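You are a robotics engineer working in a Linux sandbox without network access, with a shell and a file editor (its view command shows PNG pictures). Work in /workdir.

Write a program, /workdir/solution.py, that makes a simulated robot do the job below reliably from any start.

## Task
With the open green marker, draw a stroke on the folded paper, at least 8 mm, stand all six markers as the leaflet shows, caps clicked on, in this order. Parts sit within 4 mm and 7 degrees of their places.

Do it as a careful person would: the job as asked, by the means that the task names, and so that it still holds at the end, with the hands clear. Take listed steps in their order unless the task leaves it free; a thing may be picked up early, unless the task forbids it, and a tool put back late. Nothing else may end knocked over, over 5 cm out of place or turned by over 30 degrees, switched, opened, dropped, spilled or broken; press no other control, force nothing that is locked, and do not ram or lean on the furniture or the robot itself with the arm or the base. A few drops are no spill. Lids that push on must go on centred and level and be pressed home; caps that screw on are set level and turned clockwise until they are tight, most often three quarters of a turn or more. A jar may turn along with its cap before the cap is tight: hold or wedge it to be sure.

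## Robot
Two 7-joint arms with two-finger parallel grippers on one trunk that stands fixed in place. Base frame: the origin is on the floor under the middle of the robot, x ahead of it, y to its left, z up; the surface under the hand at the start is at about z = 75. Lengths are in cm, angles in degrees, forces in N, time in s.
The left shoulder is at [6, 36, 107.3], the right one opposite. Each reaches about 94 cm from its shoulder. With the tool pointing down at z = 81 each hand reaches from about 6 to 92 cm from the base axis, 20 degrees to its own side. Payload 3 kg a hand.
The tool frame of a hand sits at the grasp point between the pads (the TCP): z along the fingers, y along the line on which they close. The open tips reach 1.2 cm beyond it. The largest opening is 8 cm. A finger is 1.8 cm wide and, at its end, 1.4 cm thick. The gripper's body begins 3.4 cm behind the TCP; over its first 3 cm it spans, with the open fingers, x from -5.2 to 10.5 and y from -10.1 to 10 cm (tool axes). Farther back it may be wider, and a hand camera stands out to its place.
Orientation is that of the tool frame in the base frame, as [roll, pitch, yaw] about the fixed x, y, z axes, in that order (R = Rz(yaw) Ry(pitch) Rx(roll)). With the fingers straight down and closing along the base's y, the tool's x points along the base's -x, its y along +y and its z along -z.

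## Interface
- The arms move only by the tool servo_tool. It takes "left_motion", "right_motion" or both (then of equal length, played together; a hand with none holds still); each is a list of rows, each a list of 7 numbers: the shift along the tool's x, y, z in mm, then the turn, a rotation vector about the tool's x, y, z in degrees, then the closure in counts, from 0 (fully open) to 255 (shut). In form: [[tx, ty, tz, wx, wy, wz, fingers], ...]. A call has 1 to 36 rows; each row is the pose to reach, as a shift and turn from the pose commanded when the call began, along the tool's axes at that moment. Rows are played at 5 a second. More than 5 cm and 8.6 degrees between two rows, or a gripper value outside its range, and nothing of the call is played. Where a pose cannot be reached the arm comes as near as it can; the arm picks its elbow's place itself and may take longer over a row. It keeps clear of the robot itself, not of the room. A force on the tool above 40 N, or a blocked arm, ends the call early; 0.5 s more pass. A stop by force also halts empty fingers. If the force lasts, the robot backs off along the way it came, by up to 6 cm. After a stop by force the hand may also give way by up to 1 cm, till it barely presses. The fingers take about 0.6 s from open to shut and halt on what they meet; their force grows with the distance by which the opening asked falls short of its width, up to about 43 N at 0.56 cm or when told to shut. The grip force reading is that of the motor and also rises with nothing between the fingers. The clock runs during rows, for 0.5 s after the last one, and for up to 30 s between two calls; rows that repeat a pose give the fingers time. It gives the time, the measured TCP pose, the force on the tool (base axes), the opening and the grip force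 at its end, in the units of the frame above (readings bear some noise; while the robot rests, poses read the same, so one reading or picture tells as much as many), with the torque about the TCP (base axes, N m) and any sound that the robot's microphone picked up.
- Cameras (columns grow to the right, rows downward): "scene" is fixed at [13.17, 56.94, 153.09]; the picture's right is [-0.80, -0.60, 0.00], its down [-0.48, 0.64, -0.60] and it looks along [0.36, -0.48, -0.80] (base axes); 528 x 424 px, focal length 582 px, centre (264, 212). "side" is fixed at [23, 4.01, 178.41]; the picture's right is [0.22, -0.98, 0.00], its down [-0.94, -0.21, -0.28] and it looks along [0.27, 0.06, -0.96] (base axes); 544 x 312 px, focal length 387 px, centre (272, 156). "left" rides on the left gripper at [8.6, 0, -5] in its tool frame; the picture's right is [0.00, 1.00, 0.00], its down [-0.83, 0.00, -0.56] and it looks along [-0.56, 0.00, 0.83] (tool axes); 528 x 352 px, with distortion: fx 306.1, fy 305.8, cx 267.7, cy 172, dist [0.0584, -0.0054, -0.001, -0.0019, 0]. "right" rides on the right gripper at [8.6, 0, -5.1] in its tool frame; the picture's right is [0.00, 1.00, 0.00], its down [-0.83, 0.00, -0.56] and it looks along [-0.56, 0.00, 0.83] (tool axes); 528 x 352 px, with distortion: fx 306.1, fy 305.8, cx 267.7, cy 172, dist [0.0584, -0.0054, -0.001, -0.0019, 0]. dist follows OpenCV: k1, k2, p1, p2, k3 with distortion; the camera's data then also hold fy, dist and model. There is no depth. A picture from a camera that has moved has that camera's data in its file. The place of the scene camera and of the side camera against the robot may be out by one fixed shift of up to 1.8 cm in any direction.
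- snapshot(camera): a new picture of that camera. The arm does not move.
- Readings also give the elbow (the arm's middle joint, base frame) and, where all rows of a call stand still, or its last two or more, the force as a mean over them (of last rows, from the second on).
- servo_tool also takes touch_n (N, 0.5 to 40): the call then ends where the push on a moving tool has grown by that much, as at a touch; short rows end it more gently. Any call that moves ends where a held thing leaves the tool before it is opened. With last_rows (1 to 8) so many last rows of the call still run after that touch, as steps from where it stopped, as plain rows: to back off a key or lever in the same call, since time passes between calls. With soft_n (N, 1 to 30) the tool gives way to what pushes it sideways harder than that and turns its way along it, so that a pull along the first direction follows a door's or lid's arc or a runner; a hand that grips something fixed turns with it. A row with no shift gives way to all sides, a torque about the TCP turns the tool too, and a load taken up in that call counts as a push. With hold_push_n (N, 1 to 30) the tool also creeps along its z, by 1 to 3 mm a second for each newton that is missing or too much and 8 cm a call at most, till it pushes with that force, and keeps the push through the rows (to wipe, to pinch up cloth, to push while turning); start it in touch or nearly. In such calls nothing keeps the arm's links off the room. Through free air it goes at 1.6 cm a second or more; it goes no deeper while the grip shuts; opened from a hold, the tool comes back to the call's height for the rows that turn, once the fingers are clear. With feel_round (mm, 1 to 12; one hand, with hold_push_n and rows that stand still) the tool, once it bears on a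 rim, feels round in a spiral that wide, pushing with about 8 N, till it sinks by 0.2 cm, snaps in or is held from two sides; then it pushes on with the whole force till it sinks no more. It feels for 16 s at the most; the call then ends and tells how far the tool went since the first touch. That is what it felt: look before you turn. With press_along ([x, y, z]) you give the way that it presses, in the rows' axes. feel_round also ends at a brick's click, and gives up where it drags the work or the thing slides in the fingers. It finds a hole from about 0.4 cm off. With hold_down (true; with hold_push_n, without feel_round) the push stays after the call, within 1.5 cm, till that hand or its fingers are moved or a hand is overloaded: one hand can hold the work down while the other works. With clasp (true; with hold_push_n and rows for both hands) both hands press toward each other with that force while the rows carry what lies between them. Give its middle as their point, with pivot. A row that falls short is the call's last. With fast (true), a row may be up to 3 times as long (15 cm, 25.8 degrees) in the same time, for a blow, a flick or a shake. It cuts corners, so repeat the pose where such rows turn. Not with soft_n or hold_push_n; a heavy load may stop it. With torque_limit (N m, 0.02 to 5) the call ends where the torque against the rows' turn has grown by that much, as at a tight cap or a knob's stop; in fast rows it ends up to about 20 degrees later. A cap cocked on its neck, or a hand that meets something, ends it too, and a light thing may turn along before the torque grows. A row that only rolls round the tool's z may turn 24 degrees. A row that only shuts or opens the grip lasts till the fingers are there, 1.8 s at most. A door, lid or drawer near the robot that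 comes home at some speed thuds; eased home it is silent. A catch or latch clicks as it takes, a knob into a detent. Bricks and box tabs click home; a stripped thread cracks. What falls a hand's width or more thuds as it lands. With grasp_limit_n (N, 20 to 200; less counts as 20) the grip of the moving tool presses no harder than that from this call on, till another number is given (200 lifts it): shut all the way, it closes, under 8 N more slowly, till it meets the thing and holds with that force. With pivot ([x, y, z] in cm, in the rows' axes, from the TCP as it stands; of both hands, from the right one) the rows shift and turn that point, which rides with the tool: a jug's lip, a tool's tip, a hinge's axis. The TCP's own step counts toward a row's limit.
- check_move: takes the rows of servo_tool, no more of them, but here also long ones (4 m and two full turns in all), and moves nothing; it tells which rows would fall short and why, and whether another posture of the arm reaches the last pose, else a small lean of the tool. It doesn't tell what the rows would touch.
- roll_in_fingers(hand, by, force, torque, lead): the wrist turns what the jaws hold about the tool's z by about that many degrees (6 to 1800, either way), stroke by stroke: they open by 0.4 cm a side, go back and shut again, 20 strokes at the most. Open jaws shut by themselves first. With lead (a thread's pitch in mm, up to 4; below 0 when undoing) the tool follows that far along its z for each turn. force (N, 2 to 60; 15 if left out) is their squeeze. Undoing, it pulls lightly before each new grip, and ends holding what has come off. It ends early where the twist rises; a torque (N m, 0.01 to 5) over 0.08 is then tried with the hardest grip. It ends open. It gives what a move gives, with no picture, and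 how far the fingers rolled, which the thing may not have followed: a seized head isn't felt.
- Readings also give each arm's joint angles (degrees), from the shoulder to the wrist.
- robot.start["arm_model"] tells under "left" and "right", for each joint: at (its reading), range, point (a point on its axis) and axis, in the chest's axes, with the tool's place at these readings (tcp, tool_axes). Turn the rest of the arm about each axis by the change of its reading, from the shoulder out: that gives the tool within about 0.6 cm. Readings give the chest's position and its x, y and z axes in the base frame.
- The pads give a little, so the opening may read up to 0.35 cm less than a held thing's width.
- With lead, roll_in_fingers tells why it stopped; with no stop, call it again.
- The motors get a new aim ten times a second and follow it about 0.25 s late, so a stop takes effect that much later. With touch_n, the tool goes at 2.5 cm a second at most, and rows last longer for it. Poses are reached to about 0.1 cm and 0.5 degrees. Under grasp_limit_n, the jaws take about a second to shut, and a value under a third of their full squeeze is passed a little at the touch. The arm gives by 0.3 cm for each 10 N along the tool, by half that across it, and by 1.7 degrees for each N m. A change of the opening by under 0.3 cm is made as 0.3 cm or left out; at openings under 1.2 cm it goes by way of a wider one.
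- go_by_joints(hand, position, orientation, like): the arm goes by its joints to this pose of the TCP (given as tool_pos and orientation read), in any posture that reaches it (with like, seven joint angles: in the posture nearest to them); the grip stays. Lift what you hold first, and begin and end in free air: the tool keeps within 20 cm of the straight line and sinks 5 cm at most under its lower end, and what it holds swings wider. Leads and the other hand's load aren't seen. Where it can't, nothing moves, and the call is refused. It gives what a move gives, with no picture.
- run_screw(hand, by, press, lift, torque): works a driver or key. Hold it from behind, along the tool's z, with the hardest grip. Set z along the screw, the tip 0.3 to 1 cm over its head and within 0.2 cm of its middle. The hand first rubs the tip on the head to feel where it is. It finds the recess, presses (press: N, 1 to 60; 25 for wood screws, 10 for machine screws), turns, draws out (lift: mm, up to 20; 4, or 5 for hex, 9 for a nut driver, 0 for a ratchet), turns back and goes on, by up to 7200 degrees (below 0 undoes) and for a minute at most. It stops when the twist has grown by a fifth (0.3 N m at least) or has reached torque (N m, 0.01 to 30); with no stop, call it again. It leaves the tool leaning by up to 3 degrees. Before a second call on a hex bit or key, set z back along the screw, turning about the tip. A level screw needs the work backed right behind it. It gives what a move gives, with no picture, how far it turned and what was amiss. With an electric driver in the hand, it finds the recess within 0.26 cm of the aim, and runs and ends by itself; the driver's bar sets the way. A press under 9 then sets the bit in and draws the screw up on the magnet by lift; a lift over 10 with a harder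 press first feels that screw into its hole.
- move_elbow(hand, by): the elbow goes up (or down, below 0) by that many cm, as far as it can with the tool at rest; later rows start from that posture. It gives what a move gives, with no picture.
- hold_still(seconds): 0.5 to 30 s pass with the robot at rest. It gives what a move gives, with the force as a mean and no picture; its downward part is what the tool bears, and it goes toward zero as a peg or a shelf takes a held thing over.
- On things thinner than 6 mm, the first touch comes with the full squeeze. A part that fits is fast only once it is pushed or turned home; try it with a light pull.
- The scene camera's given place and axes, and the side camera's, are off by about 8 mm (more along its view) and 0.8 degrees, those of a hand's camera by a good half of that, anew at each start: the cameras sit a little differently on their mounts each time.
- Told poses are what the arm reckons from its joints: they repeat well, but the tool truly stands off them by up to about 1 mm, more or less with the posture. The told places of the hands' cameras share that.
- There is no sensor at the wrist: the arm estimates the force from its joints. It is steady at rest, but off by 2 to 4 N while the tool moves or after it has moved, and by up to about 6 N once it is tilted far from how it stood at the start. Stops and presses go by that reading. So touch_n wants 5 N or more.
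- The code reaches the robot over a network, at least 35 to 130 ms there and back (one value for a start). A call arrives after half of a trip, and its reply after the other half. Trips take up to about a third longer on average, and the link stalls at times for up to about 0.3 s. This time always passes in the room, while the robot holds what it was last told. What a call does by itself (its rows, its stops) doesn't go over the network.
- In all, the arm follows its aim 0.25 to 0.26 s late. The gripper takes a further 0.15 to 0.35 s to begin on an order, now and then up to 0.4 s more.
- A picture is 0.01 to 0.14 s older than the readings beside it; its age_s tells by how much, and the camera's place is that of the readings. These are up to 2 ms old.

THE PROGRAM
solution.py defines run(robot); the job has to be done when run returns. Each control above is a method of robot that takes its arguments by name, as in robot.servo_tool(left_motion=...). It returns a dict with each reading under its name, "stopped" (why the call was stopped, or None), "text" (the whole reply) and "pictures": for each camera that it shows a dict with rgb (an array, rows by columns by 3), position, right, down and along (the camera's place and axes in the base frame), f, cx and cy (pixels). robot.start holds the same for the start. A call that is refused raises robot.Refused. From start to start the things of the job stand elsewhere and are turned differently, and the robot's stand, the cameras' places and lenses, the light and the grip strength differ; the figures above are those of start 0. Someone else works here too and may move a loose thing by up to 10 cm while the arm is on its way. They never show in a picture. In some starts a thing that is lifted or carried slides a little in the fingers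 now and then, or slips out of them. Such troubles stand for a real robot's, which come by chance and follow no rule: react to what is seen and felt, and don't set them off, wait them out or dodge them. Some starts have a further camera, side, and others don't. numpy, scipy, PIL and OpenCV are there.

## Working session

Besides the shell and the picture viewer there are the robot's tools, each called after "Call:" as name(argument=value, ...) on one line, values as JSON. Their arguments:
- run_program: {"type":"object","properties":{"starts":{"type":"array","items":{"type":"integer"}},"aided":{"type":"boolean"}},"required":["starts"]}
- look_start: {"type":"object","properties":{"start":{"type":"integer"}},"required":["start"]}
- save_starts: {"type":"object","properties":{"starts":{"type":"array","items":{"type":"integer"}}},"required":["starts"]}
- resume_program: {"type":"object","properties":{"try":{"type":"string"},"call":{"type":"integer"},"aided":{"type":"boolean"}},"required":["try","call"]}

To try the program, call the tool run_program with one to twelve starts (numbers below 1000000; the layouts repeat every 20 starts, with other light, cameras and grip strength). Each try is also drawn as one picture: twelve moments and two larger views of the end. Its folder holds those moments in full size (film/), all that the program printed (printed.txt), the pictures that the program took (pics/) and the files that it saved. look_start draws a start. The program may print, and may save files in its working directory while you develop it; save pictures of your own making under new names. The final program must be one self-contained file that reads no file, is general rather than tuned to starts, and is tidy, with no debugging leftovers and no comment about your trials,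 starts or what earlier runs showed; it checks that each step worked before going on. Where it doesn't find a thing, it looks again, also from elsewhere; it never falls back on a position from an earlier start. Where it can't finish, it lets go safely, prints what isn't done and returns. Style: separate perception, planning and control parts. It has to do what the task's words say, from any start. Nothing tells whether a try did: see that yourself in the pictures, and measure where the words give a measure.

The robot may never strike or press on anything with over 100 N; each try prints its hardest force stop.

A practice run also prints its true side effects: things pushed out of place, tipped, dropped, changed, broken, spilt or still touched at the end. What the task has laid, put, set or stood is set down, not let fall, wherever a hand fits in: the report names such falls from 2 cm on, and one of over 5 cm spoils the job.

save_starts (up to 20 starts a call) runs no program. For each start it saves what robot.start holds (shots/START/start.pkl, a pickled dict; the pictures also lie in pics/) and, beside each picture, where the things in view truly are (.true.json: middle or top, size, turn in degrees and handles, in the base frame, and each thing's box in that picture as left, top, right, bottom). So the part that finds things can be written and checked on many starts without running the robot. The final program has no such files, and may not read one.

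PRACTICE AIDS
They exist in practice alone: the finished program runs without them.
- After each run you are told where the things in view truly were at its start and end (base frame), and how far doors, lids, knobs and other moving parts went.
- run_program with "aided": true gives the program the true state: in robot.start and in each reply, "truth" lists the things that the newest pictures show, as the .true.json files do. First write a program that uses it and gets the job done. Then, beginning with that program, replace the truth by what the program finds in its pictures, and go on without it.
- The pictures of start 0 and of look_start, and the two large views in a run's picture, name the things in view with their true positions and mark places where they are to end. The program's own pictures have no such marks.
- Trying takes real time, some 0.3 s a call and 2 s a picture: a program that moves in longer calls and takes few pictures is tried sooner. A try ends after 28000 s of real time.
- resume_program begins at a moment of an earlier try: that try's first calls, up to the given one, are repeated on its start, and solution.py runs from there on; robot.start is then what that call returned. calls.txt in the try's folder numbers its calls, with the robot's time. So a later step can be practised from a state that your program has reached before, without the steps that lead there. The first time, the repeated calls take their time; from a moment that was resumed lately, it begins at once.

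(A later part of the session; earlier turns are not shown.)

```bash
cd /workdir && cat src/50_job.py
```

```text
# ======================================================================================
# The job
# ======================================================================================

class Job:
    TRIES = 4
    PEN_SLOPE = 32.0
    STROKE = 2.2
    SHORTEST_STROKE = 1.1

    def __init__(self, robot):
        self.troubles = (Setback, robot.Refused)
        self.world = World()
        self.arms = Arms(robot)
        self.planner = Planner(robot.start, self.world, self.arms)
        self.handling = Handling(self.planner)
        self.mover = Mover(self.arms, self.planner)
        self.observer = Observer(robot, self.mover, self.world)
        self.observer.loose = {c + " marker": ("capped" if c == "purple" else "open", c) for c in COLOURS}
        self.observer.loose.update({c + " cap": ("cap", c) for c in COLOURS if c != "purple"})
        self.clicked = {"purple"}

    # ---- Taking and laying down ----

    def holder(self):
        return next((hand for hand in HANDS if self.arms.held[hand] is not None), None)

    def fetch(self, name):
        """Gets a part into a hand so that it can go to its place, and returns that hand."""
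        for _ in range(4):
            hand = self.holder()
            if hand is None:
                part = self.observer.find(name)
                choice = self.handling.direct(part) or self.handling.indirect(part)
                if choice is None:
                    raise Setback("there is no room to grip the %s" % name)
                hand = choice[0]
                self.take(part, *choice)
            held = self.arms.held[hand]
            if held.name == name and is_deliverable(held) and self.handling.delivery(hand, held):
                return hand
            self.lay_down(hand)
        raise Setback("the %s could not be gripped the right way round" % name)

    def take(self, part, hand, grasp):
        arms, world = self.arms, self.world
        self.mover.withdraw(hand)
        arms.set_opening(hand, grasp.opening)
        if not self.mover.go(hand, shifted(grasp.pose, 4.2 * UP), [grasp.pose]):
            raise Setback("there is no way to the %s" % part.name)
        seen, share = fit_part([self.observer.snap(hand)], part, near_to(part), world.solids([part.name]), 0.4)
        LOG("pre", part.name, seen.centre - part.centre, share)
        if share < 0.3 or norm(seen.centre - part.centre) > 0.4:
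            raise Setback("the %s is no longer where it was" % part.name)
        if not arms.move_exactly(hand, grasp.pose, 2.5, touch_n=Mover.BUMP):
            raise Setback("the fingers met something beside the %s" % part.name)
        arms.set_opening(hand, 0)
        arms.settle()
        if abs(arms.opening(hand) + 0.15 - gripped_width(grasp.held)) > 0.45:
            arms.set_opening(hand, grasp.opening)
            raise Setback("the fingers missed the %s" % part.name)
        arms.held[hand] = between_pads(part.moved(inverse(arms.pose(hand))))
        del world.parts[part.name]
        LOG("gripped", arms.held[hand], arms.opening(hand))
        arms.shift(hand, 2.5 * UP, 3.0)
        self.observer.check_hold(hand)

    def let_go(self, hand, opening):
        self.arms.set_opening(hand, opening)
        self.arms.settle()
        self.arms.held[hand] = None

    def clear_out(self, hand):
        self.mover.withdraw(hand)
        if self.arms.held[hand] is None and self.arms.closure[hand] > 0:
            rise = self.planner.headroom(self.arms.pose(hand), hand_balls(FULL_OPENING))
            if rise:
                self.arms.shift(hand, rise * UP)
            self.arms.set_opening(hand, FULL_OPENING)

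    def lay_down(self, hand):
        held, near = self.arms.held[hand], self.arms.pose(hand)[:3, 3]
        place = self.handling.better_place(hand, held, near) or next(self.handling.lay_downs(hand, held, near), None)
        if place is None or not self.mover.go(hand, shifted(place[0], 2.0 * UP), [place[0]]):
            raise Setback("there is no place to lay down the %s" % held.name)
        self.arms.feel(hand, -UP, self.arms.pose(hand)[2, 3] - place[0][2, 3], 1.0)
        self.let_go(hand, gripped_width(held) + 1.3)
        self.world.parts[held.name] = self.observer.laid[held.name] = place[1]
        self.arms.shift(hand, 4 * UP, 4.0)
        self.clear_out(hand)

    # ---- The stroke ----

    def draw(self):
        """Pulls the leaning marker over the paper, each time a little lower, until a stroke shows."""
        arms, observer = self.arms, self.observer
        observer.find_paper()
        hand = self.fetch("green marker")
        paper = self.world.paper
        way = level(heading(paper.pose[:3, 0] * np.sign(paper.pose[0, 0])))
        middle = paper.pose[:3, 3]
        start = middle + way * self.STROKE / 2
        axis = turn(np.cross(UP, way), self.PEN_SLOPE) @ way

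        def pen_at(point):
            held = arms.held[hand]
            goal = replace(held, centre=point - axis * held.length / 2, axis=axis)
            return tool_placing(held, goal, tool_rotation(heading(way) + 180))
        if not self.mover.go(hand, pen_at(start + 3 * UP), [pen_at(start)]):
            raise Setback("there is no way to the paper")
        if not is_paper(observer.check_hold(hand)[0], paper, middle, observer.hiding()):
            raise Setback("the paper is no longer where it was")
        for depth in (0.08, 0.23, 0.38, 0.53):
            arms.move_exactly(hand, pen_at(start + UP), 3.0)
            arms.feel(hand, -UP, 1 + depth, 0.8)
            LOG("pen", arms.held[hand].moved(arms.pose(hand)).top, arms.force(hand))
            arms.shift(hand, -self.STROKE * way, 1.0)
            LOG("pen", arms.held[hand].moved(arms.pose(hand)).top, arms.force(hand))
            arms.shift(hand, 1.2 * UP, 2.0)
            arms.move(hand, pen_at(middle + 4 * UP + 6 * way + 5.5 * np.cross(UP, way)), 5.0)
            if stroke_length(observer.check_hold(hand)[0], middle, "green", observer.hiding()) > self.SHORTEST_STROKE:
                return
        raise Setback("the marker left no stroke")

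    # ---- Bringing a part into its place ----

    def bring(self, hand):
        """Holds the part in front of its place and measures both."""
        arms, observer = self.arms, self.observer
        for _ in range(2):
            delivery = self.handling.delivery(hand, arms.held[hand])
            if delivery is None or not self.mover.go(hand, delivery.before, [delivery.over, delivery.seated]):
                raise Setback("there is no way to the stand")
            pictures = observer.measure_hold(hand)
            if observer.check_stand(pictures, OTHER[hand]):
                break
        held = arms.held[hand]
        if held.kind == "cap":
            observer.see_standing(self.world.parts[held.colour + " marker"], pictures)
            if hollowness(pictures[0], held.moved(pictures[0].tool)) < -0.7:
                arms.held[hand] = replace(held, axis=-held.axis)
                raise Setback("the %s is upside down" % held.name)

    def set_in(self, hand, spare):
        """Lowers the part until it is `spare` over its seat; where it is held up, tries a little aside."""
        arms = self.arms
        for _ in range(3):
            self.bring(hand)
            goal, depth = seat_of(arms.held[hand], self.world)
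            over = shifted(tool_placing(arms.held[hand], goal, arms.pose(hand)[:3, :3]), (depth + HOVER) * goal.axis)
            arms.shift(hand, max(0, over[2, 3] - arms.pose(hand)[2, 3]) * UP)
            arms.move_exactly(hand, over, 5.0)
            if not self.observer.check_hold(hand)[1]:
                break
        for aside in ((0, 0, 0), (-0.17, 0, 0), (0.17, 0, 0), (0, 0.17, 0), (0, -0.17, 0)):
            if any(aside):
                arms.move_exactly(hand, shifted(over, aside), 2.0)
            short = arms.feel(hand, -goal.axis, depth + HOVER - spare, 1.0)
            LOG("in", aside, short, arms.held[hand].moved(arms.pose(hand)).foot - goal.foot, arms.force(hand))
            if short < 0.5 and arms.opening(hand) > 1.0:
                return goal
            arms.move(hand, shifted(over, aside), 3.0)
            if self.observer.check_hold(hand)[1]:
                break
        raise Setback("the %s did not go into its place" % goal.name)

    def leave(self, hand, marker):
        """Lets go of a marker or of its cap, and sees whether it stands."""
        self.let_go(hand, RELEASE_OPENING)
        self.world.parts[marker.name] = marker
        self.arms.step(hand, pose_of([0, 0, -6]), 4.0)
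        self.clear_out(hand)
        return self.observer.see_standing(marker, [self.observer.snap(hand)]) or self.observer.confirm_standing(marker)

    def stand_marker(self, colour):
        name = colour + " marker"
        hand = self.fetch(name)
        if not self.leave(hand, self.set_in(hand, 0.0)):
            self.observer.lost[name] = self.world.parts.pop(name).foot
            raise Setback("the %s does not stand" % name)
        del self.observer.loose[name]

    def put_cap(self, colour):
        name, world = colour + " cap", self.world
        if name in self.observer.loose:
            hand = self.fetch(name)
            clicks = self.arms.clicks
            goal = self.set_in(hand, 0.2)
            if self.arms.clicks > clicks or self.arms.press(hand, -goal.axis):
                self.clicked.add(colour)
            LOG("pressed", colour in self.clicked, self.arms.held[hand].moved(self.arms.pose(hand)).foot - goal.foot, self.arms.force(hand))
            bare = world.parts[colour + " marker"]
            if not self.leave(hand, replace(bare, kind="capped", centre=bare.at(LENGTH["capped"] / 2))):
                world.parts[bare.name], self.observer.lost[name] = bare, bare.foot
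                self.clicked.discard(colour)
                raise Setback("the %s is not on its marker" % name)
            del self.observer.loose[name]
        if colour not in self.clicked:
            self.press_home(world.parts[colour + " marker"])

    def press_home(self, marker):
        """Presses on a cap that has not clicked yet, from above with shut fingers."""
        arms, hand = self.arms, nearer_hand(marker.centre)
        arms.set_opening(hand, 0)
        poses = [pose_of(marker.top + (FINGER_REACH + 1.5) * UP, tool_rotation(self.world.stand.yaw + yaw)) for yaw in (0, 90, -90)]
        if not any(self.mover.go(hand, pose) and arms.move_exactly(hand, pose) for pose in poses):
            raise Setback("there is no way to the %s" % marker.name)
        clicks = arms.clicks
        arms.feel(hand, -UP, 1.4, 1.0)
        if arms.clicks == clicks and not arms.press(hand, -UP):
            raise Setback("the cap of the %s did not click" % marker.name)
        self.clicked.add(marker.colour)
        self.clear_out(hand)

    # ---- The whole ----

    def attempt(self, step, *what):
        for _ in range(self.TRIES):
            try:
                self.recover()
                step(*what)
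                return True
            except self.troubles as trouble:
                print("Setback:", trouble)
        return False

    def recover(self):
        """Notes what has slipped out of the fingers, and brings the hands into free air."""
        arms = self.arms
        if self.holder():
            arms.settle(1.0)
        for hand in HANDS:
            if arms.held[hand] is not None and arms.opening(hand) < 1.0:
                self.observer.lost[arms.held[hand].name] = np.array([*arms.pose(hand)[:2, 3], self.world.floor + RADIUS])
                arms.held[hand] = None
            self.clear_out(hand)

    def each(self, step, colours):
        """Takes a step for each colour, those that fail once more at the end. Returns those left."""
        for _ in range(2):
            colours = [colour for colour in colours if not self.attempt(step, colour)]
        return colours

    def work(self):
        """Does the job in its order and returns what is not done."""
        if not (self.attempt(self.observer.survey) and self.attempt(self.draw)):
            return ["the stroke", "the markers", "the caps"]
        order = ["green", "orange", "blue", "red", "black", "purple"]
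        lying = self.each(self.stand_marker, order)
        bare = self.each(self.put_cap, [colour for colour in order if colour not in lying])
        return ["the %s marker" % colour for colour in lying] + ["the %s cap" % colour for colour in bare]

    def rest(self):
        if self.holder():
            self.lay_down(self.holder())
        for hand in HANDS:
            self.mover.park(hand)


def run(robot):
    job = Job(robot)
    undone = job.work()
    job.attempt(job.rest)
    print("Not done: " + ", ".join(undone) if undone else "The stroke is drawn and all six markers stand capped.")
```

```bash
cd /workdir && cat src/10_common.py src/30_plan.py
```

```text
"""Draws a stroke with the green marker, stands the six markers behind their dots and caps them.

Lengths are in cm, angles in degrees, forces in N. A pose is a 4 x 4 matrix in the base frame.
The parts are: geometry and sizes, perception, planning, control, and the job itself.
"""
import itertools
import re
import warnings
from dataclasses import dataclass, field, replace

import cv2
import numpy as np
from scipy.ndimage import gaussian_filter1d, grey_opening, uniform_filter1d
from scipy.optimize import least_squares
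from scipy.spatial.transform import Rotation

# ======================================================================================
# Geometry and sizes
# ======================================================================================

HANDS = ("left", "right")
SIDE = {"left": 1.0, "right": -1.0}
OTHER = {"left": "right", "right": "left"}
COLOURS = ("black", "blue", "red", "green", "orange", "purple")
UP = np.array([0.0, 0.0, 1.0])

STAND_HALF = np.array([3.5, 14.0, 2.1])
HOLE_PITCH = 4.5
HOLE_OFFSET = 0.6
HOLE_DEPTH = 3.0
DOT_OFFSET = -2.0
DOT_RADIUS = 0.7
CAP_SEAT = 11.1
BOARD_THICKNESS = 0.9
BOARD_OFFSET = -9.0
PAPER_SIZE = (12.4, 7.4)
LEAFLET_WIDTH = 42.0
LEAFLET_LEAN = 19.0
LENGTH = {"open": 13.8, "capped": 14.5, "cap": 3.4}
RADIUS = 0.8
FINGER_REACH = 1.1
FINGER_WIDTH = 1.8
FULL_OPENING = 8.0


def unit(v):
    v = np.asarray(v, float)
    return v / np.maximum(np.linalg.norm(v, axis=-1, keepdims=True), 1e-9)


def norm(v):
    return float(np.linalg.norm(v))


def angle_between(a, b):
    return float(np.degrees(np.arccos(np.clip(unit(a) @ unit(b), -1, 1))))


def heading(v):
    return float(np.degrees(np.arctan2(v[1], v[0])))


def turn(axis, degrees):
    return Rotation.from_rotvec(unit(axis) * degrees, degrees=True).as_matrix()


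def level(yaw):
    """The level unit vector with that heading."""
    return np.array([np.cos(np.radians(yaw)), np.sin(np.radians(yaw)), 0.0])


def swing(a, b):
    """The smallest rotation that takes direction a to direction b."""
    return turn(np.cross(a, b), angle_between(a, b))


def axes_along(axis):
    """A rotation whose third column is the given direction."""
    side = unit(np.cross(axis, np.eye(3)[np.argmin(np.abs(axis))]))
    return np.column_stack([side, np.cross(axis, side), axis])


def pose_of(position, rotation=None):
    pose = np.eye(4)
    pose[:3, 3] = position
    if rotation is not None:
        pose[:3, :3] = rotation
    return pose


def inverse(pose):
    return pose_of(-pose[:3, :3].T @ pose[:3, 3], pose[:3, :3].T)


def apply(pose, points):
    return np.asarray(points, float) @ pose[:3, :3].T + pose[:3, 3]


def shifted(pose, by):
    return pose_of(pose[:3, 3] + by, pose[:3, :3])


def nearer_hand(point):
    return "left" if point[1] >= 0 else "right"


def tool_rotation(yaw, tilt=0.0):
    """Fingers down with the camera looking toward yaw; tilt swings the fingers that way too."""
    return turn(UP, yaw) @ turn([0, 1, 0], -tilt) @ np.diag([-1.0, 1.0, -1.0])


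@dataclass(frozen=True, eq=False)
class Part:
    """A marker or a cap. Its axis runs from the end that goes down to the end that stays up."""
    kind: str
    colour: str
    centre: np.ndarray
    axis: np.ndarray

    @property
    def name(self):
        return self.colour + (" cap" if self.kind == "cap" else " marker")

    @property
    def length(self):
        return LENGTH[self.kind]

    @property
    def foot(self):
        return self.at(0.0)

    @property
    def top(self):
        return self.at(self.length)

    @property
    def spine(self):
        return self.at(np.linspace(0.5, self.length - 0.5, 3 + int(self.length)))

    @property
    def solid(self):
        return rod(self.at(0.5), self.at(self.length - 0.5), RADIUS)

    @property
    def lowest(self):
        rise = abs(self.axis[2])
        return self.centre[2] - rise * self.length / 2 - RADIUS * np.sqrt(max(0, 1 - rise ** 2))

    def at(self, distance):
        """The point on the axis at that distance from the foot."""
        return self.centre + np.multiply.outer(distance - self.length / 2, self.axis)

    def moved(self, pose):
        return replace(self, centre=apply(pose, self.centre), axis=pose[:3, :3] @ self.axis)


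@dataclass(frozen=True, eq=False)
class Stand:
    """The pose lies in the middle of the top face; its x points from the dots to the holes."""
    pose: np.ndarray
    order: tuple

    def spot(self, colour, offset):
        return apply(self.pose, [offset, (2.5 - self.order.index(colour)) * HOLE_PITCH, 0.0])

    def dot(self, colour):
        return self.spot(colour, DOT_OFFSET)

    def hole(self, colour):
        return self.spot(colour, HOLE_OFFSET)

    @property
    def yaw(self):
        return heading(self.pose[:3, 0])

    @property
    def floor(self):
        return self.pose[2, 3] - 2 * STAND_HALF[2]


@dataclass(frozen=True, eq=False)
class Paper:
    """The pose's x runs along the long side. `paleness` lies between that of the paper and the board."""
    pose: np.ndarray
    paleness: float


@dataclass(frozen=True, eq=False)
class Solid:
    """A box with rounded edges."""
    pose: np.ndarray
    half: np.ndarray
    radius: float = 0.0

    def distance(self, points):
        out = np.abs((points - self.pose[:3, 3]) @ self.pose[:3, :3]) - self.half
        inside = np.minimum(np.maximum(np.maximum(out[..., 0], out[..., 1]), out[..., 2]), 0)
        out = np.maximum(out, 0)
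        return np.sqrt(np.einsum("...i,...i", out, out)) + inside - self.radius


def rod(a, b, radius):
    return Solid(pose_of((a + b) / 2, axes_along(unit(b - a))), np.array([0, 0, norm(b - a) / 2]), radius)


def cradle_under(marker, floor):
    """The four cheeks between which a marker lies on its cradle."""
    frame = pose_of([*marker.foot[:2], floor], turn(UP, heading(marker.axis)))
    return [Solid(frame @ pose_of([x, y, 0.85]), np.array([0.45, 0.15, 0.85])) for x in (2.5, 9.5) for y in (-1.1, 1.1)]


@dataclass
class World:
    """What is known of the work place."""
    floor: float = 76.0
    board: np.ndarray = None
    stand: Stand = None
    leaflet: Solid = None
    paper: Paper = None
    cradles: dict = field(default_factory=dict)
    parts: dict = field(default_factory=dict)

    def solids(self, without=()):
        found = [part.solid for name, part in self.parts.items() if name not in without]
        if self.stand is not None:
            found.append(Solid(shifted(self.stand.pose, -UP * STAND_HALF[2]), STAND_HALF))
        if self.leaflet is not None:
            found.append(self.leaflet)
        return sum(self.cradles.values(), found)


class Setback(Exception):
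    """A step did not work and has to be begun again."""
# ======================================================================================
# Planning
# ======================================================================================

FREE_AIR = 1.5
MOST_STRAIN = 7.5


def box_points(low, high, step):
    """Points on the faces of a box."""
    ticks = [np.linspace(a, b, max(2, int(np.ceil((b - a) / step)) + 1)) for a, b in zip(low, high)]
    grid = np.stack(np.meshgrid(*ticks, indexing="ij"), -1).reshape(-1, 3)
    return grid[(np.isclose(grid, low) | np.isclose(grid, high)).any(1)]


def balls(points, radius):
    points = np.asarray(points, float)
    return np.column_stack([points, np.full(len(points), radius)])


PALM = np.vstack([
    balls(box_points([-1.8, -10.0, -11.5], [1.8, 10.0, -3.7], 1.7), 0.6),
    balls(box_points([-5.2, -1.8, -9.0], [-2.8, 1.8, -4.9], 1.8), 0.4),
    balls([[9.5, 0, -6.9]], 2.7),
    balls([[4.0, 0, -9.4], [6.2, 0, -8.6]], 1.3),
    balls([[0, 0, -14.5], [0, 0, -20.0], [0, 0, -25.0]], 5.6),
    balls([[0, 6.5, -14.0], [0, -6.5, -13.0]], 3.8)])
FINGER = np.vstack([
    balls(box_points([-0.9, 0.0, -0.9], [0.9, 1.4, FINGER_REACH], 1.0), 0.0),
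    balls([[x, y, z] for x in (-0.8, 0.8) for y, z in ((1.7, -1.9), (2.3, -2.9))], 0.3)])


def hand_balls(opening, held=None):
    """The hand, and what it holds, as balls in the tool frame."""
    finger = FINGER + [0, opening / 2, 0, 0]
    found = [PALM, finger, finger * [1, -1, 1, 1]]
    if held is not None:
        found.append(balls(held.at(np.linspace(0.6, held.length - 0.7, int(held.length))), RADIUS))
    return np.vstack(found)


class Kinematics:
    """Forward and inverse kinematics of one arm, for many postures at once."""
    LEVER = 25.0

    def __init__(self, model, chest):
        self.rest = np.array(model["at"], float)
        self.low, self.high = np.array(model["range"], float).T
        self.points = apply(chest, model["point"])
        self.axes = unit(np.array(model["axis"]) @ chest[:3, :3].T)
        rotation = Rotation.from_matrix(np.array(model["tool_axes"]).T).as_matrix()
        self.tool = chest @ pose_of(model["tcp"], rotation)
        self.cross = np.array([np.cross(np.eye(3), a) for a in self.axes])

    def forward(self, q):
        """Tool poses, and a point on and the direction of each joint's axis."""
        by = np.radians(np.atleast_2d(q) - self.rest)[..., None, None]
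        turns = np.eye(3) + np.sin(by) * self.cross + (1 - np.cos(by)) * (self.cross @ self.cross)
        links = np.tile(np.eye(4), turns.shape[:2] + (1, 1))
        links[..., :3, :3] = turns
        links[..., :3, 3] = self.points - np.einsum("njab,jb->nja", turns, self.points)
        for j in range(1, 7):
            links[:, j] = links[:, j - 1] @ links[:, j]
        points = np.einsum("njab,jb->nja", links[..., :3, :3], self.points) + links[..., :3, 3]
        return links[:, 6] @ self.tool, points, np.einsum("njab,jb->nja", links[..., :3, :3], self.axes)

    def jacobian(self, q):
        tools, points, axes = self.forward(q)
        columns = np.concatenate([np.cross(axes, tools[:, None, :3, 3] - points), self.LEVER * axes], -1)
        return tools, columns.transpose(0, 2, 1)

    def solve(self, poses, q, rounds=15, relax=0, rows=6):
        """Damped least squares from q. In the first `relax` rounds the joints leave their limits."""
        q = np.array(np.atleast_2d(q), float)
        for k in range(rounds):
            tools, jac = self.jacobian(q)
            twist = Rotation.from_matrix(poses[..., :3, :3] @ tools[:, :3, :3].transpose(0, 2, 1))
            error = np.hstack([poses[..., :3, 3] - tools[:, :3, 3], self.LEVER * twist.as_rotvec()])
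            error, jac = error[:, :rows], jac[:, :rows]
            miss = np.linalg.norm(error, axis=1)
            if k >= relax and miss.max() < 0.02:
                break
            drift = -0.5 * ((2 * q - self.low - self.high) / (self.high - self.low)) ** 5 * (k < relax)
            wanted = error * (12 / np.maximum(miss, 12))[:, None] - np.einsum("nij,nj->ni", jac, drift)
            gram = jac @ jac.transpose(0, 2, 1) + np.eye(rows) * (0.2 + np.minimum(miss, 10))[:, None, None]
            step = np.einsum("nij,ni->nj", jac, np.linalg.solve(gram, wanted[..., None])[..., 0]) + drift
            q = np.clip(q + np.degrees(step), self.low + 4, self.high - 4)
        return q, miss < 0.06

    def strain(self, q):
        """How awkward postures are: near a joint's limit, near a singularity, or with a low elbow."""
        q = np.atleast_2d(q)
        room = np.minimum(q - self.low, self.high - q)
        weakest = np.linalg.svd(self.jacobian(q)[1], compute_uv=False)[:, -1]
        elbow = self.forward(q)[1][:, 3, 2] - self.points[0, 2]
        return (4 * (np.maximum(0, 1 - room / 25) ** 2).sum(1) + 6 * np.maximum(0, 1 - weakest / 7) ** 2
                + 2 * np.maximum(0, 1 - elbow / 14) ** 2 + (q[:, 2] / 100) ** 2 + (q[:, 0] / 140) ** 2)


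class Planner:
    """Finds clear postures and ways for the arms. `state` tells where they are and what they hold."""

    def __init__(self, start, world, state):
        chest = pose_of(start["chest position"], Rotation.from_matrix(np.array(start["chest axes"]).T).as_matrix())
        self.arms = {hand: Kinematics(start["arm_model"][hand], chest) for hand in HANDS}
        self.world = world
        self.state = state
        self.random = np.random.default_rng(0)

    def shape(self, hand):
        return hand_balls(self.state.opening(hand), self.state.held[hand])

    def arm_solids(self, hand):
        tools, points, _ = self.arms[hand].forward(self.state.joints(hand))
        tool, points = tools[0], points[0]
        found = [rod(points[0] - 30 * UP, points[0], 11), rod(points[0], points[3], 11), rod(points[3], points[4], 11),
                 rod(apply(tool, [0, 0, -26]), apply(tool, [0, 0, -14]), 7),
                 Solid(tool @ pose_of([0, 0, -8]), np.array([2, 10, 4]), 1.5),
                 Solid(tool @ pose_of([3, 0, -7]), np.array([8, 1.5, 2]), 1.5),
                 Solid(tool @ pose_of([0, 0, -1]), np.array([1, 2 + self.state.opening(hand) / 2, 2]), 1.5)]
        if self.state.held[hand] is not None:
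            held = self.state.held[hand].moved(tool)
            found.append(rod(held.foot, held.top, 2))
        return found

    def gap(self, centres, radii, solids, floor):
        """The least room round each set of balls."""
        least = (centres[..., 2] - radii - floor).min(-1)
        middle = centres.mean((0, 1))
        spread = (np.linalg.norm(centres - middle, axis=-1) + radii).max()
        for solid in solids:
            if solid.distance(middle) < spread + 4:
                least = np.minimum(least, (solid.distance(centres) - radii).min(-1))
        return least

    def hand_gap(self, poses, shape, without=(), floor=None, more=()):
        poses = np.reshape(poses, (-1, 4, 4))
        centres = shape[:, :3] @ poses[:, :3, :3].transpose(0, 2, 1) + poses[:, None, :3, 3]
        return self.gap(centres, shape[:, 3], self.world.solids(without) + list(more),
                        self.world.floor if floor is None else floor)

    def arm_gap(self, hand, q, more=()):
        tools, points, axes = self.arms[hand].forward(q)
        elbow, wrist = points[:, 3], points[:, 4]
        back = axes[:, 4] * np.sign(np.einsum("ni,ni->n", axes[:, 4], elbow - wrist))[:, None]
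        centres = np.stack([elbow, wrist + 28 * back, wrist + 19 * back, wrist]
                           + [wrist + k * back + s * axes[:, 5] for k in (0, 9) for s in (-7.5, 7.5)], 1)
        radii = np.array([12, 8, 9, 7, 6.5, 6.5, 6, 6])
        room = self.gap(centres, radii, self.world.solids() + list(more), self.world.floor)
        trunk = rod(self.arms[hand].points[0] - 30 * UP, self.arms[hand].points[0], 11)
        rim = np.array([[11, 0, -7, 1], [0, 10, -7, 1], [0, -10, -7, 1], [-5, 0, -7, 1], [0, 0, -29, 1]])
        own = trunk.distance(np.einsum("nij,kj->nki", tools[:, :3], rim)).min(1) - 2
        return np.minimum(room, np.minimum(own, trunk.distance(wrist) - 8))

    def room(self, hand, q, shape):
        other = self.arm_solids(OTHER[hand])
        return np.minimum(self.arm_gap(hand, q, other),
                          self.hand_gap(self.arms[hand].forward(q)[0], shape, more=other))

    def posture(self, hand, poses, near=None, more=()):
        """The best posture at the first pose from which the arm can go on through the others.

        Returns its cost and its joint angles, or None.
        """
        arm = self.arms[hand]
        near = self.state.joints(hand) if near is None else near
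        spread = self.random.uniform(-1, 1, (28, 7)) * [55, 30, 45, 20, 140, 50, 150]
        seeds = np.vstack([near, near + spread[:5] * 0.3, [15, 25, 0, 125, 0, 60, -45] + spread[5:]])
        first, good = arm.solve(poses[0], seeds, rounds=45, relax=28)
        first = q = first[good]
        cost = np.zeros(len(q))
        for pose in poses:
            if not len(q):
                return None
            before = q
            q, good = arm.solve(pose, q)
            good &= (self.arm_gap(hand, q, more) > 0.5) & (np.abs(q - before).max(1) < 60)
            cost = np.maximum(cost, arm.strain(q))
            first, q, cost = first[good], q[good], cost[good]
        if not len(q):
            return None
        cost = cost + np.linalg.norm((first - near) * [1, 1, 1, 1, 0.8, 0.8, 0.4], axis=1) / 200
        return float(cost.min()), first[np.argmin(cost)]

    def route(self, hand, goal):
        """Postures that lead to the goal by straight, clear joint moves; a load stays low."""
        arm, shape = self.arms[hand], self.shape(hand)
        ends = np.array([self.state.joints(hand), goal])
        a, b = arm.forward(ends)[0][:, :3, 3]
        need = min(FREE_AIR, self.room(hand, ends, shape).min()) - 0.4
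        stray = 12.0 if self.state.held[hand] is None else 4.0
        count = int(np.clip(np.abs(ends[1] - ends[0]).max() / 5 + norm(b - a) / 2.5, 6, 60))
        t = np.linspace(0, 1, count)[:, None]
        hump = np.minimum(1, 5 * np.minimum(t, 1 - t))
        for back, rise in ((0, 0), (0, 4), (7, 3), (0, 9), (8, 9), (0, 15), (10, 15), (-8, 12), (5, 24)):
            line = np.tile(np.eye(4), (count, 1, 1))
            line[:, :3, 3] = a + t * (b - a) + hump * [-back, 0, rise]
            path = arm.solve(line, ends[0] + t * (ends[1] - ends[0]), rows=3)[0]
            path[[0, -1]] = ends
            if self.room(hand, path, shape).min() >= need and np.abs(np.diff(path, axis=0)).max() < 35:
                return self.shorten(hand, path, shape, need, stray)
        return None

    def shorten(self, hand, path, shape, need, stray):
        arm = self.arms[hand]
        line = arm.forward(path)[0][:, :3, 3]
        stops, i = [], 0
        while i < len(path) - 1:
            j = len(path) - 1
            while j > i + 1:
                cut = np.linspace(path[i], path[j], j - i + 1)
                at = arm.forward(cut)[0][:, :3, 3]
                if (np.linalg.norm(at - line[i:j + 1], axis=1).max() < stray
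                        and at[:, 2].min() > min(at[0, 2], at[-1, 2]) - 3
                        and self.room(hand, cut, shape).min() >= need):
                    break
                j = i + max(1, int((j - i) * 0.7))
            stops.append(path[j])
            i = j
        return stops

    def headroom(self, pose, shape):
        """How far the hand has to rise from a pose to be in free air, or None if that way is blocked."""
        rises = np.arange(0.0, 22.0, 1.5)
        gaps = self.hand_gap([shifted(pose, r * UP) for r in rises], shape)
        free = np.flatnonzero(gaps >= FREE_AIR + 0.5)
        if not len(free) or gaps[:free[0] + 1].min() < min(0.3, gaps[0] - 0.1):
            return None
        return rises[free[0]]

    def approach(self, hand, poses, shape, more=()):
        """The way down to the first pose: its cost, the posture in free air, and how far it then sinks."""
        rise = self.headroom(poses[0], shape)
        found = rise is not None and self.posture(hand, [shifted(poses[0], rise * UP), *poses], more=more)
        return (*found, rise) if found and found[0] < MOST_STRAIN else None
```

```bash
cd /workdir && cat src/32_grasp.py src/40_control.py
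```

```text
# ---- Grasps, and the ways to put a part where it belongs ----

RELEASE_OPENING = 2.9
HOVER = 0.9


@dataclass(frozen=True, eq=False)
class Grasp:
    """The tool's pose, the part in the tool frame, and the opening with which the fingers come."""
    pose: np.ndarray
    held: Part
    opening: float
    cost: float


@dataclass(frozen=True, eq=False)
class Delivery:
    """Tool poses from which a part's place is looked at, over it, and with the part in it."""
    before: np.ndarray
    over: np.ndarray
    seated: np.ndarray
    cost: float


def gripped_width(held):
    skew = abs(held.axis[1])
    across = np.sqrt(max(0, 1 - skew ** 2))
    return held.length * skew + 2 * RADIUS * across if skew > 0.7 else (2 * RADIUS + FINGER_WIDTH * skew) / across


def between_pads(held):
    """Shutting the fingers brings a part to their middle and squares it to the pads."""
    keep = [0, 1, 0] if abs(held.axis[1]) > 0.7 else [1, 0, 1]
    return replace(held, centre=held.centre * [1, 0, 1], axis=unit(held.axis * keep))


def is_deliverable(held):
    """A part can be put in place if its top points to the camera's side or to the palm."""
    return held.axis @ unit([1, 0, -1]) > 0.4


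def tool_placing(held, goal, rotation):
    """The tool pose, turned as little as can be from a rotation, that puts a held part at a goal."""
    rotation = swing(rotation @ held.axis, goal.axis) @ rotation
    return pose_of(goal.centre - rotation @ held.centre, rotation)


def grips(part):
    """Points to grip and tool rotations, each with a cost. A cap gripped askew turns square to the pads."""
    if abs(part.axis[2]) > 0.7:
        return [(part.centre + UP * (part.length / 2 - 1.1), tool_rotation(yaw, tilt), abs(tilt) / 30)
                for tilt in (0, 40, -40) for yaw in range(0, 360, 30)]
    yaw = heading(part.axis)
    slope = swing(level(yaw), part.axis)
    places = (1.8, 2.5, 1.1) if part.kind == "cap" else (7.5, 6.6, 8.4, 10.0, 5.0, 3.0)
    found = [(part.at(place), slope @ tool_rotation(yaw + about, tilt), 0.7 * rank + abs(tilt - 5) / 15)
             for rank, place in enumerate(places) for about in (180, 0) for tilt in (5, 0, 13, 22, -12, 35, -25)]
    if part.kind == "cap":
        found += [(part.centre, tool_rotation(yaw + about + skew, tilt), 1 + abs(skew) / 10 + abs(tilt) / 20)
                  for about in (90, -90) for skew in (0, 12, -12) for tilt in (0, 15, -15, 30, -30)]
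        found += [(part.centre, tool_rotation(yaw + about + skew, tilt), abs(skew) / 14 + abs(tilt - 5) / 15)
                  for about in (180, 0) for skew in (15, -15, 32, -32) for tilt in (5, 22, -12, 35, -25)]
    return found


def seat_of(part, world):
    """The part where it belongs, and how deep it goes in there."""
    if part.kind != "cap":
        foot = world.stand.hole(part.colour) - HOLE_DEPTH * UP
        return replace(part, centre=foot + UP * part.length / 2, axis=UP), HOLE_DEPTH
    marker = world.parts[part.colour + " marker"]
    return replace(part, centre=marker.at(CAP_SEAT + part.length / 2), axis=marker.axis), marker.length - CAP_SEAT


class Handling:
    """Chooses how parts are gripped, brought to their places and laid down."""

    def __init__(self, planner):
        self.planner = planner
        self.world = planner.world

    def grasps(self, part):
        """The grasps that touch nothing else, the cheapest first."""
        floor = self.world.floor - BOARD_THICKNESS * (part.lowest < self.world.floor - BOARD_THICKNESS / 2)
        found = []
        for point, rotation, cost in grips(part):
            tips = FINGER_REACH * abs(rotation[2, 2]) + FINGER_WIDTH / 2 * abs(rotation[2, 0])
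            pose = pose_of(point + UP * max(0, floor + 0.25 + tips - point[2]), rotation)
            held = part.moved(inverse(pose))
            for play in (1.7, 1.1, 0.7):
                opening = gripped_width(held) + play
                gap = self.planner.hand_gap(pose, hand_balls(opening), [part.name], floor - 0.3)[0]
                if gap > 0.15:
                    found.append(Grasp(pose, between_pads(held), opening, cost + (1.7 - play) + max(0, 0.5 - gap)))
                    break
        return sorted(found, key=lambda grasp: grasp.cost)

    def reachable(self, hand, grasps):
        """Those of the grasps that an arm can come down to, the cheapest first."""
        found = []
        for grasp in grasps:
            way = self.planner.approach(hand, [grasp.pose], hand_balls(grasp.opening))
            if way:
                found.append(replace(grasp, cost=grasp.cost + 0.3 * way[0]))
                if len(found) >= 8:
                    break
        return sorted(found, key=lambda grasp: grasp.cost)

    def delivery(self, hand, held):
        goal, depth = seat_of(held, self.world)
        empty, loaded = hand_balls(RELEASE_OPENING), hand_balls(2 * RADIUS, held)
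        best = None
        for back in (9, 5) if held.kind == "cap" else (14, 10, 6):
            for yaw in range(0, 360, 30) if held.axis[2] < -0.8 else (0, 6, -6, 12, -12, 20, -20, 30, -30, 42, -42):
                seated = tool_placing(held, goal, tool_rotation(self.world.stand.yaw + 180 + yaw))
                over = shifted(seated, (depth + HOVER) * goal.axis)
                before, away = over @ pose_of([0, 0, -back]), seated @ pose_of([0, 0, -5])
                gap = self.planner.hand_gap([over, seated, away], empty, [held.colour + " marker"]).min()
                way = gap > 0.25 and self.planner.approach(hand, [before, over, seated, away], loaded)
                if way:
                    cost = way[0] + abs(yaw) / 40 * (held.axis[2] >= -0.8) + 3 * max(0, 0.8 - gap)
                    if best is None or cost < best.cost:
                        best = Delivery(before, over, seated, cost)
            if best and best.cost < 5:
                break
        return best

    def direct(self, part):
        """A hand and a grasp with which a part can go straight to its place, or None."""
        grasps = [grasp for grasp in self.grasps(part) if is_deliverable(grasp.held)]
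        for hand in (nearer_hand(part.centre), nearer_hand(-part.centre)):
            options = []
            for grasp in self.reachable(hand, grasps)[:5]:
                delivery = self.delivery(hand, grasp.held)
                if delivery:
                    options.append((grasp.cost + 0.4 * delivery.cost, grasp))
                    if delivery.cost < 4:
                        break
            if options:
                return hand, min(options, key=lambda option: option[0])[1]
        return None

    def free_spots(self, near, without=()):
        """Places on the board with room round them, the nearest first."""
        world = self.world
        spots = apply(world.board, [[x, y, 0] for x in np.arange(-11, 11.1, 2) for y in np.arange(-32, 32.1, 2)])
        room = np.min([solid.distance(spots + UP) for solid in world.solids(without)], axis=0)
        if world.paper is not None:
            room = np.minimum(room, Solid(world.paper.pose, np.array([*PAPER_SIZE, 0]) / 2).distance(spots) + 2)
        cost = np.linalg.norm(spots - near, axis=1) + 5 * np.maximum(0, 6.5 - room)
        chosen = []
        for spot in spots[np.argsort(cost)][room[np.argsort(cost)] > 3]:
            if all(norm(spot - other) > 3.5 for other in chosen):
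                chosen.append(spot)
        return chosen

    def lay_downs(self, hand, held, near):
        """Tool poses that set a held part on the board, each with the part as it then rests."""
        shape = hand_balls(gripped_width(held) + 1.3)
        for spot in self.free_spots(near, [held.name])[:12]:
            for yaw in (0, 45, -45, 90, -90, 135, -135, 180):
                if abs(held.axis[2]) > 0.9:
                    rest = replace(held, centre=spot + UP * held.length / 2, axis=-np.sign(held.axis[2]) * UP)
                else:
                    rest = replace(held, centre=spot + UP * RADIUS, axis=level(yaw))
                pose = tool_placing(held, rest, tool_rotation(yaw - heading(tool_rotation(0) @ held.axis)))
                drop = max(0.1, self.world.floor + 0.25 - (apply(pose, shape[:, :3])[:, 2] - shape[:, 3]).min())
                pose = shifted(pose, drop * UP)
                clear = min(solid.distance(rest.spine).min() for solid in self.world.solids([held.name])) > 2.5
                if (drop < 1.3 and clear and self.planner.hand_gap(pose, shape, [held.name], 0)[0] > 0.6
                        and self.planner.approach(hand, [pose], shape)):
                    yield pose, rest

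    def better_place(self, hand, held, near):
        """Where to set a held part down so that it can then go straight to its place, or None."""
        tries = itertools.islice(self.lay_downs(hand, held, near), 12)
        return next(((pose, rest) for pose, rest in tries if self.direct(rest)), None)

    def indirect(self, part):
        """A hand and a grasp with which a part can be moved to a better place, or None."""
        grasps = [grasp for grasp in self.grasps(part) if grasp.held.axis[2] < 0.9]
        for hand in (nearer_hand(part.centre), nearer_hand(-part.centre)):
            for grasp in self.reachable(hand, grasps)[:4]:
                if self.better_place(hand, grasp.held, part.centre):
                    return hand, grasp
        return None
# ======================================================================================
# Control
# ======================================================================================

class Arms:
    """Moves the arms and keeps their latest readings."""
    ROW_TIME = 0.2
    MOST_ROWS = 36
    TOUCH = 9.0
    FIRM_PUSH = 33.0

    def __init__(self, robot):
        self.robot = robot
        self.reading = robot.start
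        self.closure = {hand: 0.0 for hand in HANDS}
        self.held = {hand: None for hand in HANDS}
        self.clicks = 0

    def pose(self, hand):
        rotation = Rotation.from_euler("xyz", self.reading[hand + "_orientation"], degrees=True)
        return pose_of(self.reading[hand + "_tool_pos"], rotation.as_matrix())

    def joints(self, hand):
        return np.array(self.reading[hand + "_joint angles"], float)

    def opening(self, hand):
        return self.reading[hand + "_gripper_width"]

    def force(self, hand):
        return np.array(self.reading[hand + "_wrist_force"], float)

    def note(self, reply):
        """Takes in a reply and tells whether the call ran to its end."""
        self.reading = {**self.reading, **reply}
        self.clicks += bool(re.search("heard.*(snap|click)", reply["text"]))
        return reply["stopped"] is None

    def settle(self, seconds=0.5):
        self.note(self.robot.hold_still(seconds=seconds))

    def play(self, hand, steps, **limits):
        rows = [[float(v) for v in step] + [self.closure[hand]] for step in steps]
        return self.note(self.robot.servo_tool(**{hand + "_motion": rows}, **limits))

    def step(self, hand, change, speed, **limits):
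        """Moves straight by a change of pose given in the tool frame, at a speed in cm/s."""
        twist = Rotation.from_matrix(change[:3, :3]).as_rotvec(degrees=True)
        count = max(1, norm(change[:3, 3]) / (speed * self.ROW_TIME), norm(twist) / 6)
        calls = int(np.ceil(count / (self.MOST_ROWS - 2)))
        rows = int(np.ceil(count / calls))
        shift = change[:3, 3] / calls
        for _ in range(calls):
            whole = np.concatenate([10 * shift, twist / calls])
            if not self.play(hand, [whole * min(k, rows) / rows for k in range(1, rows + 3)], **limits):
                return False
            shift = turn(twist, norm(twist) / calls).T @ shift
        return True

    def move(self, hand, pose, speed=10.0, **limits):
        return self.step(hand, inverse(self.pose(hand)) @ pose, speed, **limits)

    def shift(self, hand, by, speed=10.0, **limits):
        return self.step(hand, pose_of(self.pose(hand)[:3, :3].T @ by), speed, **limits)

    def move_exactly(self, hand, pose, speed=6.0, **limits):
        for _ in range(4):
            if not self.move(hand, pose, speed, **limits):
                return False
            rest = inverse(self.pose(hand)) @ pose
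            if norm(rest[:3, 3]) < 0.06 and np.degrees(Rotation.from_matrix(rest[:3, :3]).magnitude()) < 0.3:
                break
        return True

    def feel(self, hand, way, distance, speed):
        """Goes along a direction until something is in the way, and returns how far short it stayed.

        The force is only an estimate, so a touch counts when it is felt twice at the same place.
        """
        goal, rest = self.pose(hand)[:3, 3] @ way + distance, distance
        for _ in range(6):
            free = self.shift(hand, rest * way, speed, touch_n=self.TOUCH)
            before, rest = rest, goal - self.pose(hand)[:3, 3] @ way
            if free or rest < 0.15 or before - rest < 0.15:
                break
        return rest

    def press(self, hand, way):
        """Pushes ever harder until there is a click, and eases off. True if it clicked."""
        clicks, start, asked = self.clicks, self.pose(hand)[:3, 3] @ way, 0.0
        while self.clicks == clicks and -self.force(hand) @ way < self.FIRM_PUSH and asked < 3.2:
            if not self.shift(hand, 0.22 * way, 0.6):
                return self.clicks > clicks
            asked += 0.22
        self.shift(hand, (self.pose(hand)[:3, 3] @ way - start - asked) * way, 2.0)
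        return self.clicks > clicks

    def swing_to(self, hand, pose, joints):
        """Goes by the joints. False if the robot finds no way."""
        with warnings.catch_warnings():
            warnings.simplefilter("ignore")
            angles = Rotation.from_matrix(pose[:3, :3]).as_euler("xyz", degrees=True)
        try:
            reply = self.robot.go_by_joints(hand=hand, position=pose[:3, 3].tolist(),
                                            orientation=angles.tolist(), like=joints.tolist())
        except self.robot.Refused:
            return False
        if not self.note(reply):
            raise Setback("the arm was stopped on its way")
        return True

    def set_opening(self, hand, opening):
        self.closure[hand] = float(np.clip(255 * (1 - opening / FULL_OPENING), 0, 255))
        self.play(hand, np.zeros((2, 6)))


class Mover:
    """Takes one hand at a time to a pose by a clear way, while the other waits aside."""
    BUMP = 10.0

    def __init__(self, arms, planner):
        self.arms = arms
        self.planner = planner
        self.parked = set()

    def go(self, hand, pose, then=()):
        """Goes to a pose in a posture that also suits the following ones. False if there is no way."""
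        if self.arms.held[OTHER[hand]] is None:
            self.park(OTHER[hand])
        return self.travel(hand, [pose, *then])

    def park(self, hand):
        if hand not in self.parked and self.travel(hand, [pose_of([38, 44 * SIDE[hand], 108], tool_rotation(0))]):
            self.parked.add(hand)

    def travel(self, hand, poses):
        arms, planner = self.arms, self.planner
        way = planner.approach(hand, poses, planner.shape(hand), planner.arm_solids(OTHER[hand]))
        if way is None or planner.room(hand, way[1], planner.shape(hand))[0] < 0.4:
            return False
        _, goal, rise = way
        self.parked.discard(hand)
        self.withdraw(hand)
        stops = planner.route(hand, goal)
        if stops is None:
            arms.shift(hand, 10 * UP)
            stops = planner.route(hand, goal)
        if stops is None or not all(arms.swing_to(hand, planner.arms[hand].forward(q)[0][0], q) for q in stops):
            return False
        if rise and not arms.move(hand, poses[0], 6.0):
            raise Setback("the arm was stopped on its way down")
        return True

    def withdraw(self, hand):
        """Brings the hand into free air: straight up, if need be after drawing it back."""
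        pose, shape = self.arms.pose(hand), self.planner.shape(hand)
        for back in (0, 3, 6, 10):
            clear = pose @ pose_of([0, 0, -back])
            rise = self.planner.headroom(clear, shape)
            if rise is not None:
                if back:
                    self.arms.move(hand, clear, 5.0)
                if rise:
                    self.arms.shift(hand, rise * UP, 6.0)
                return
```

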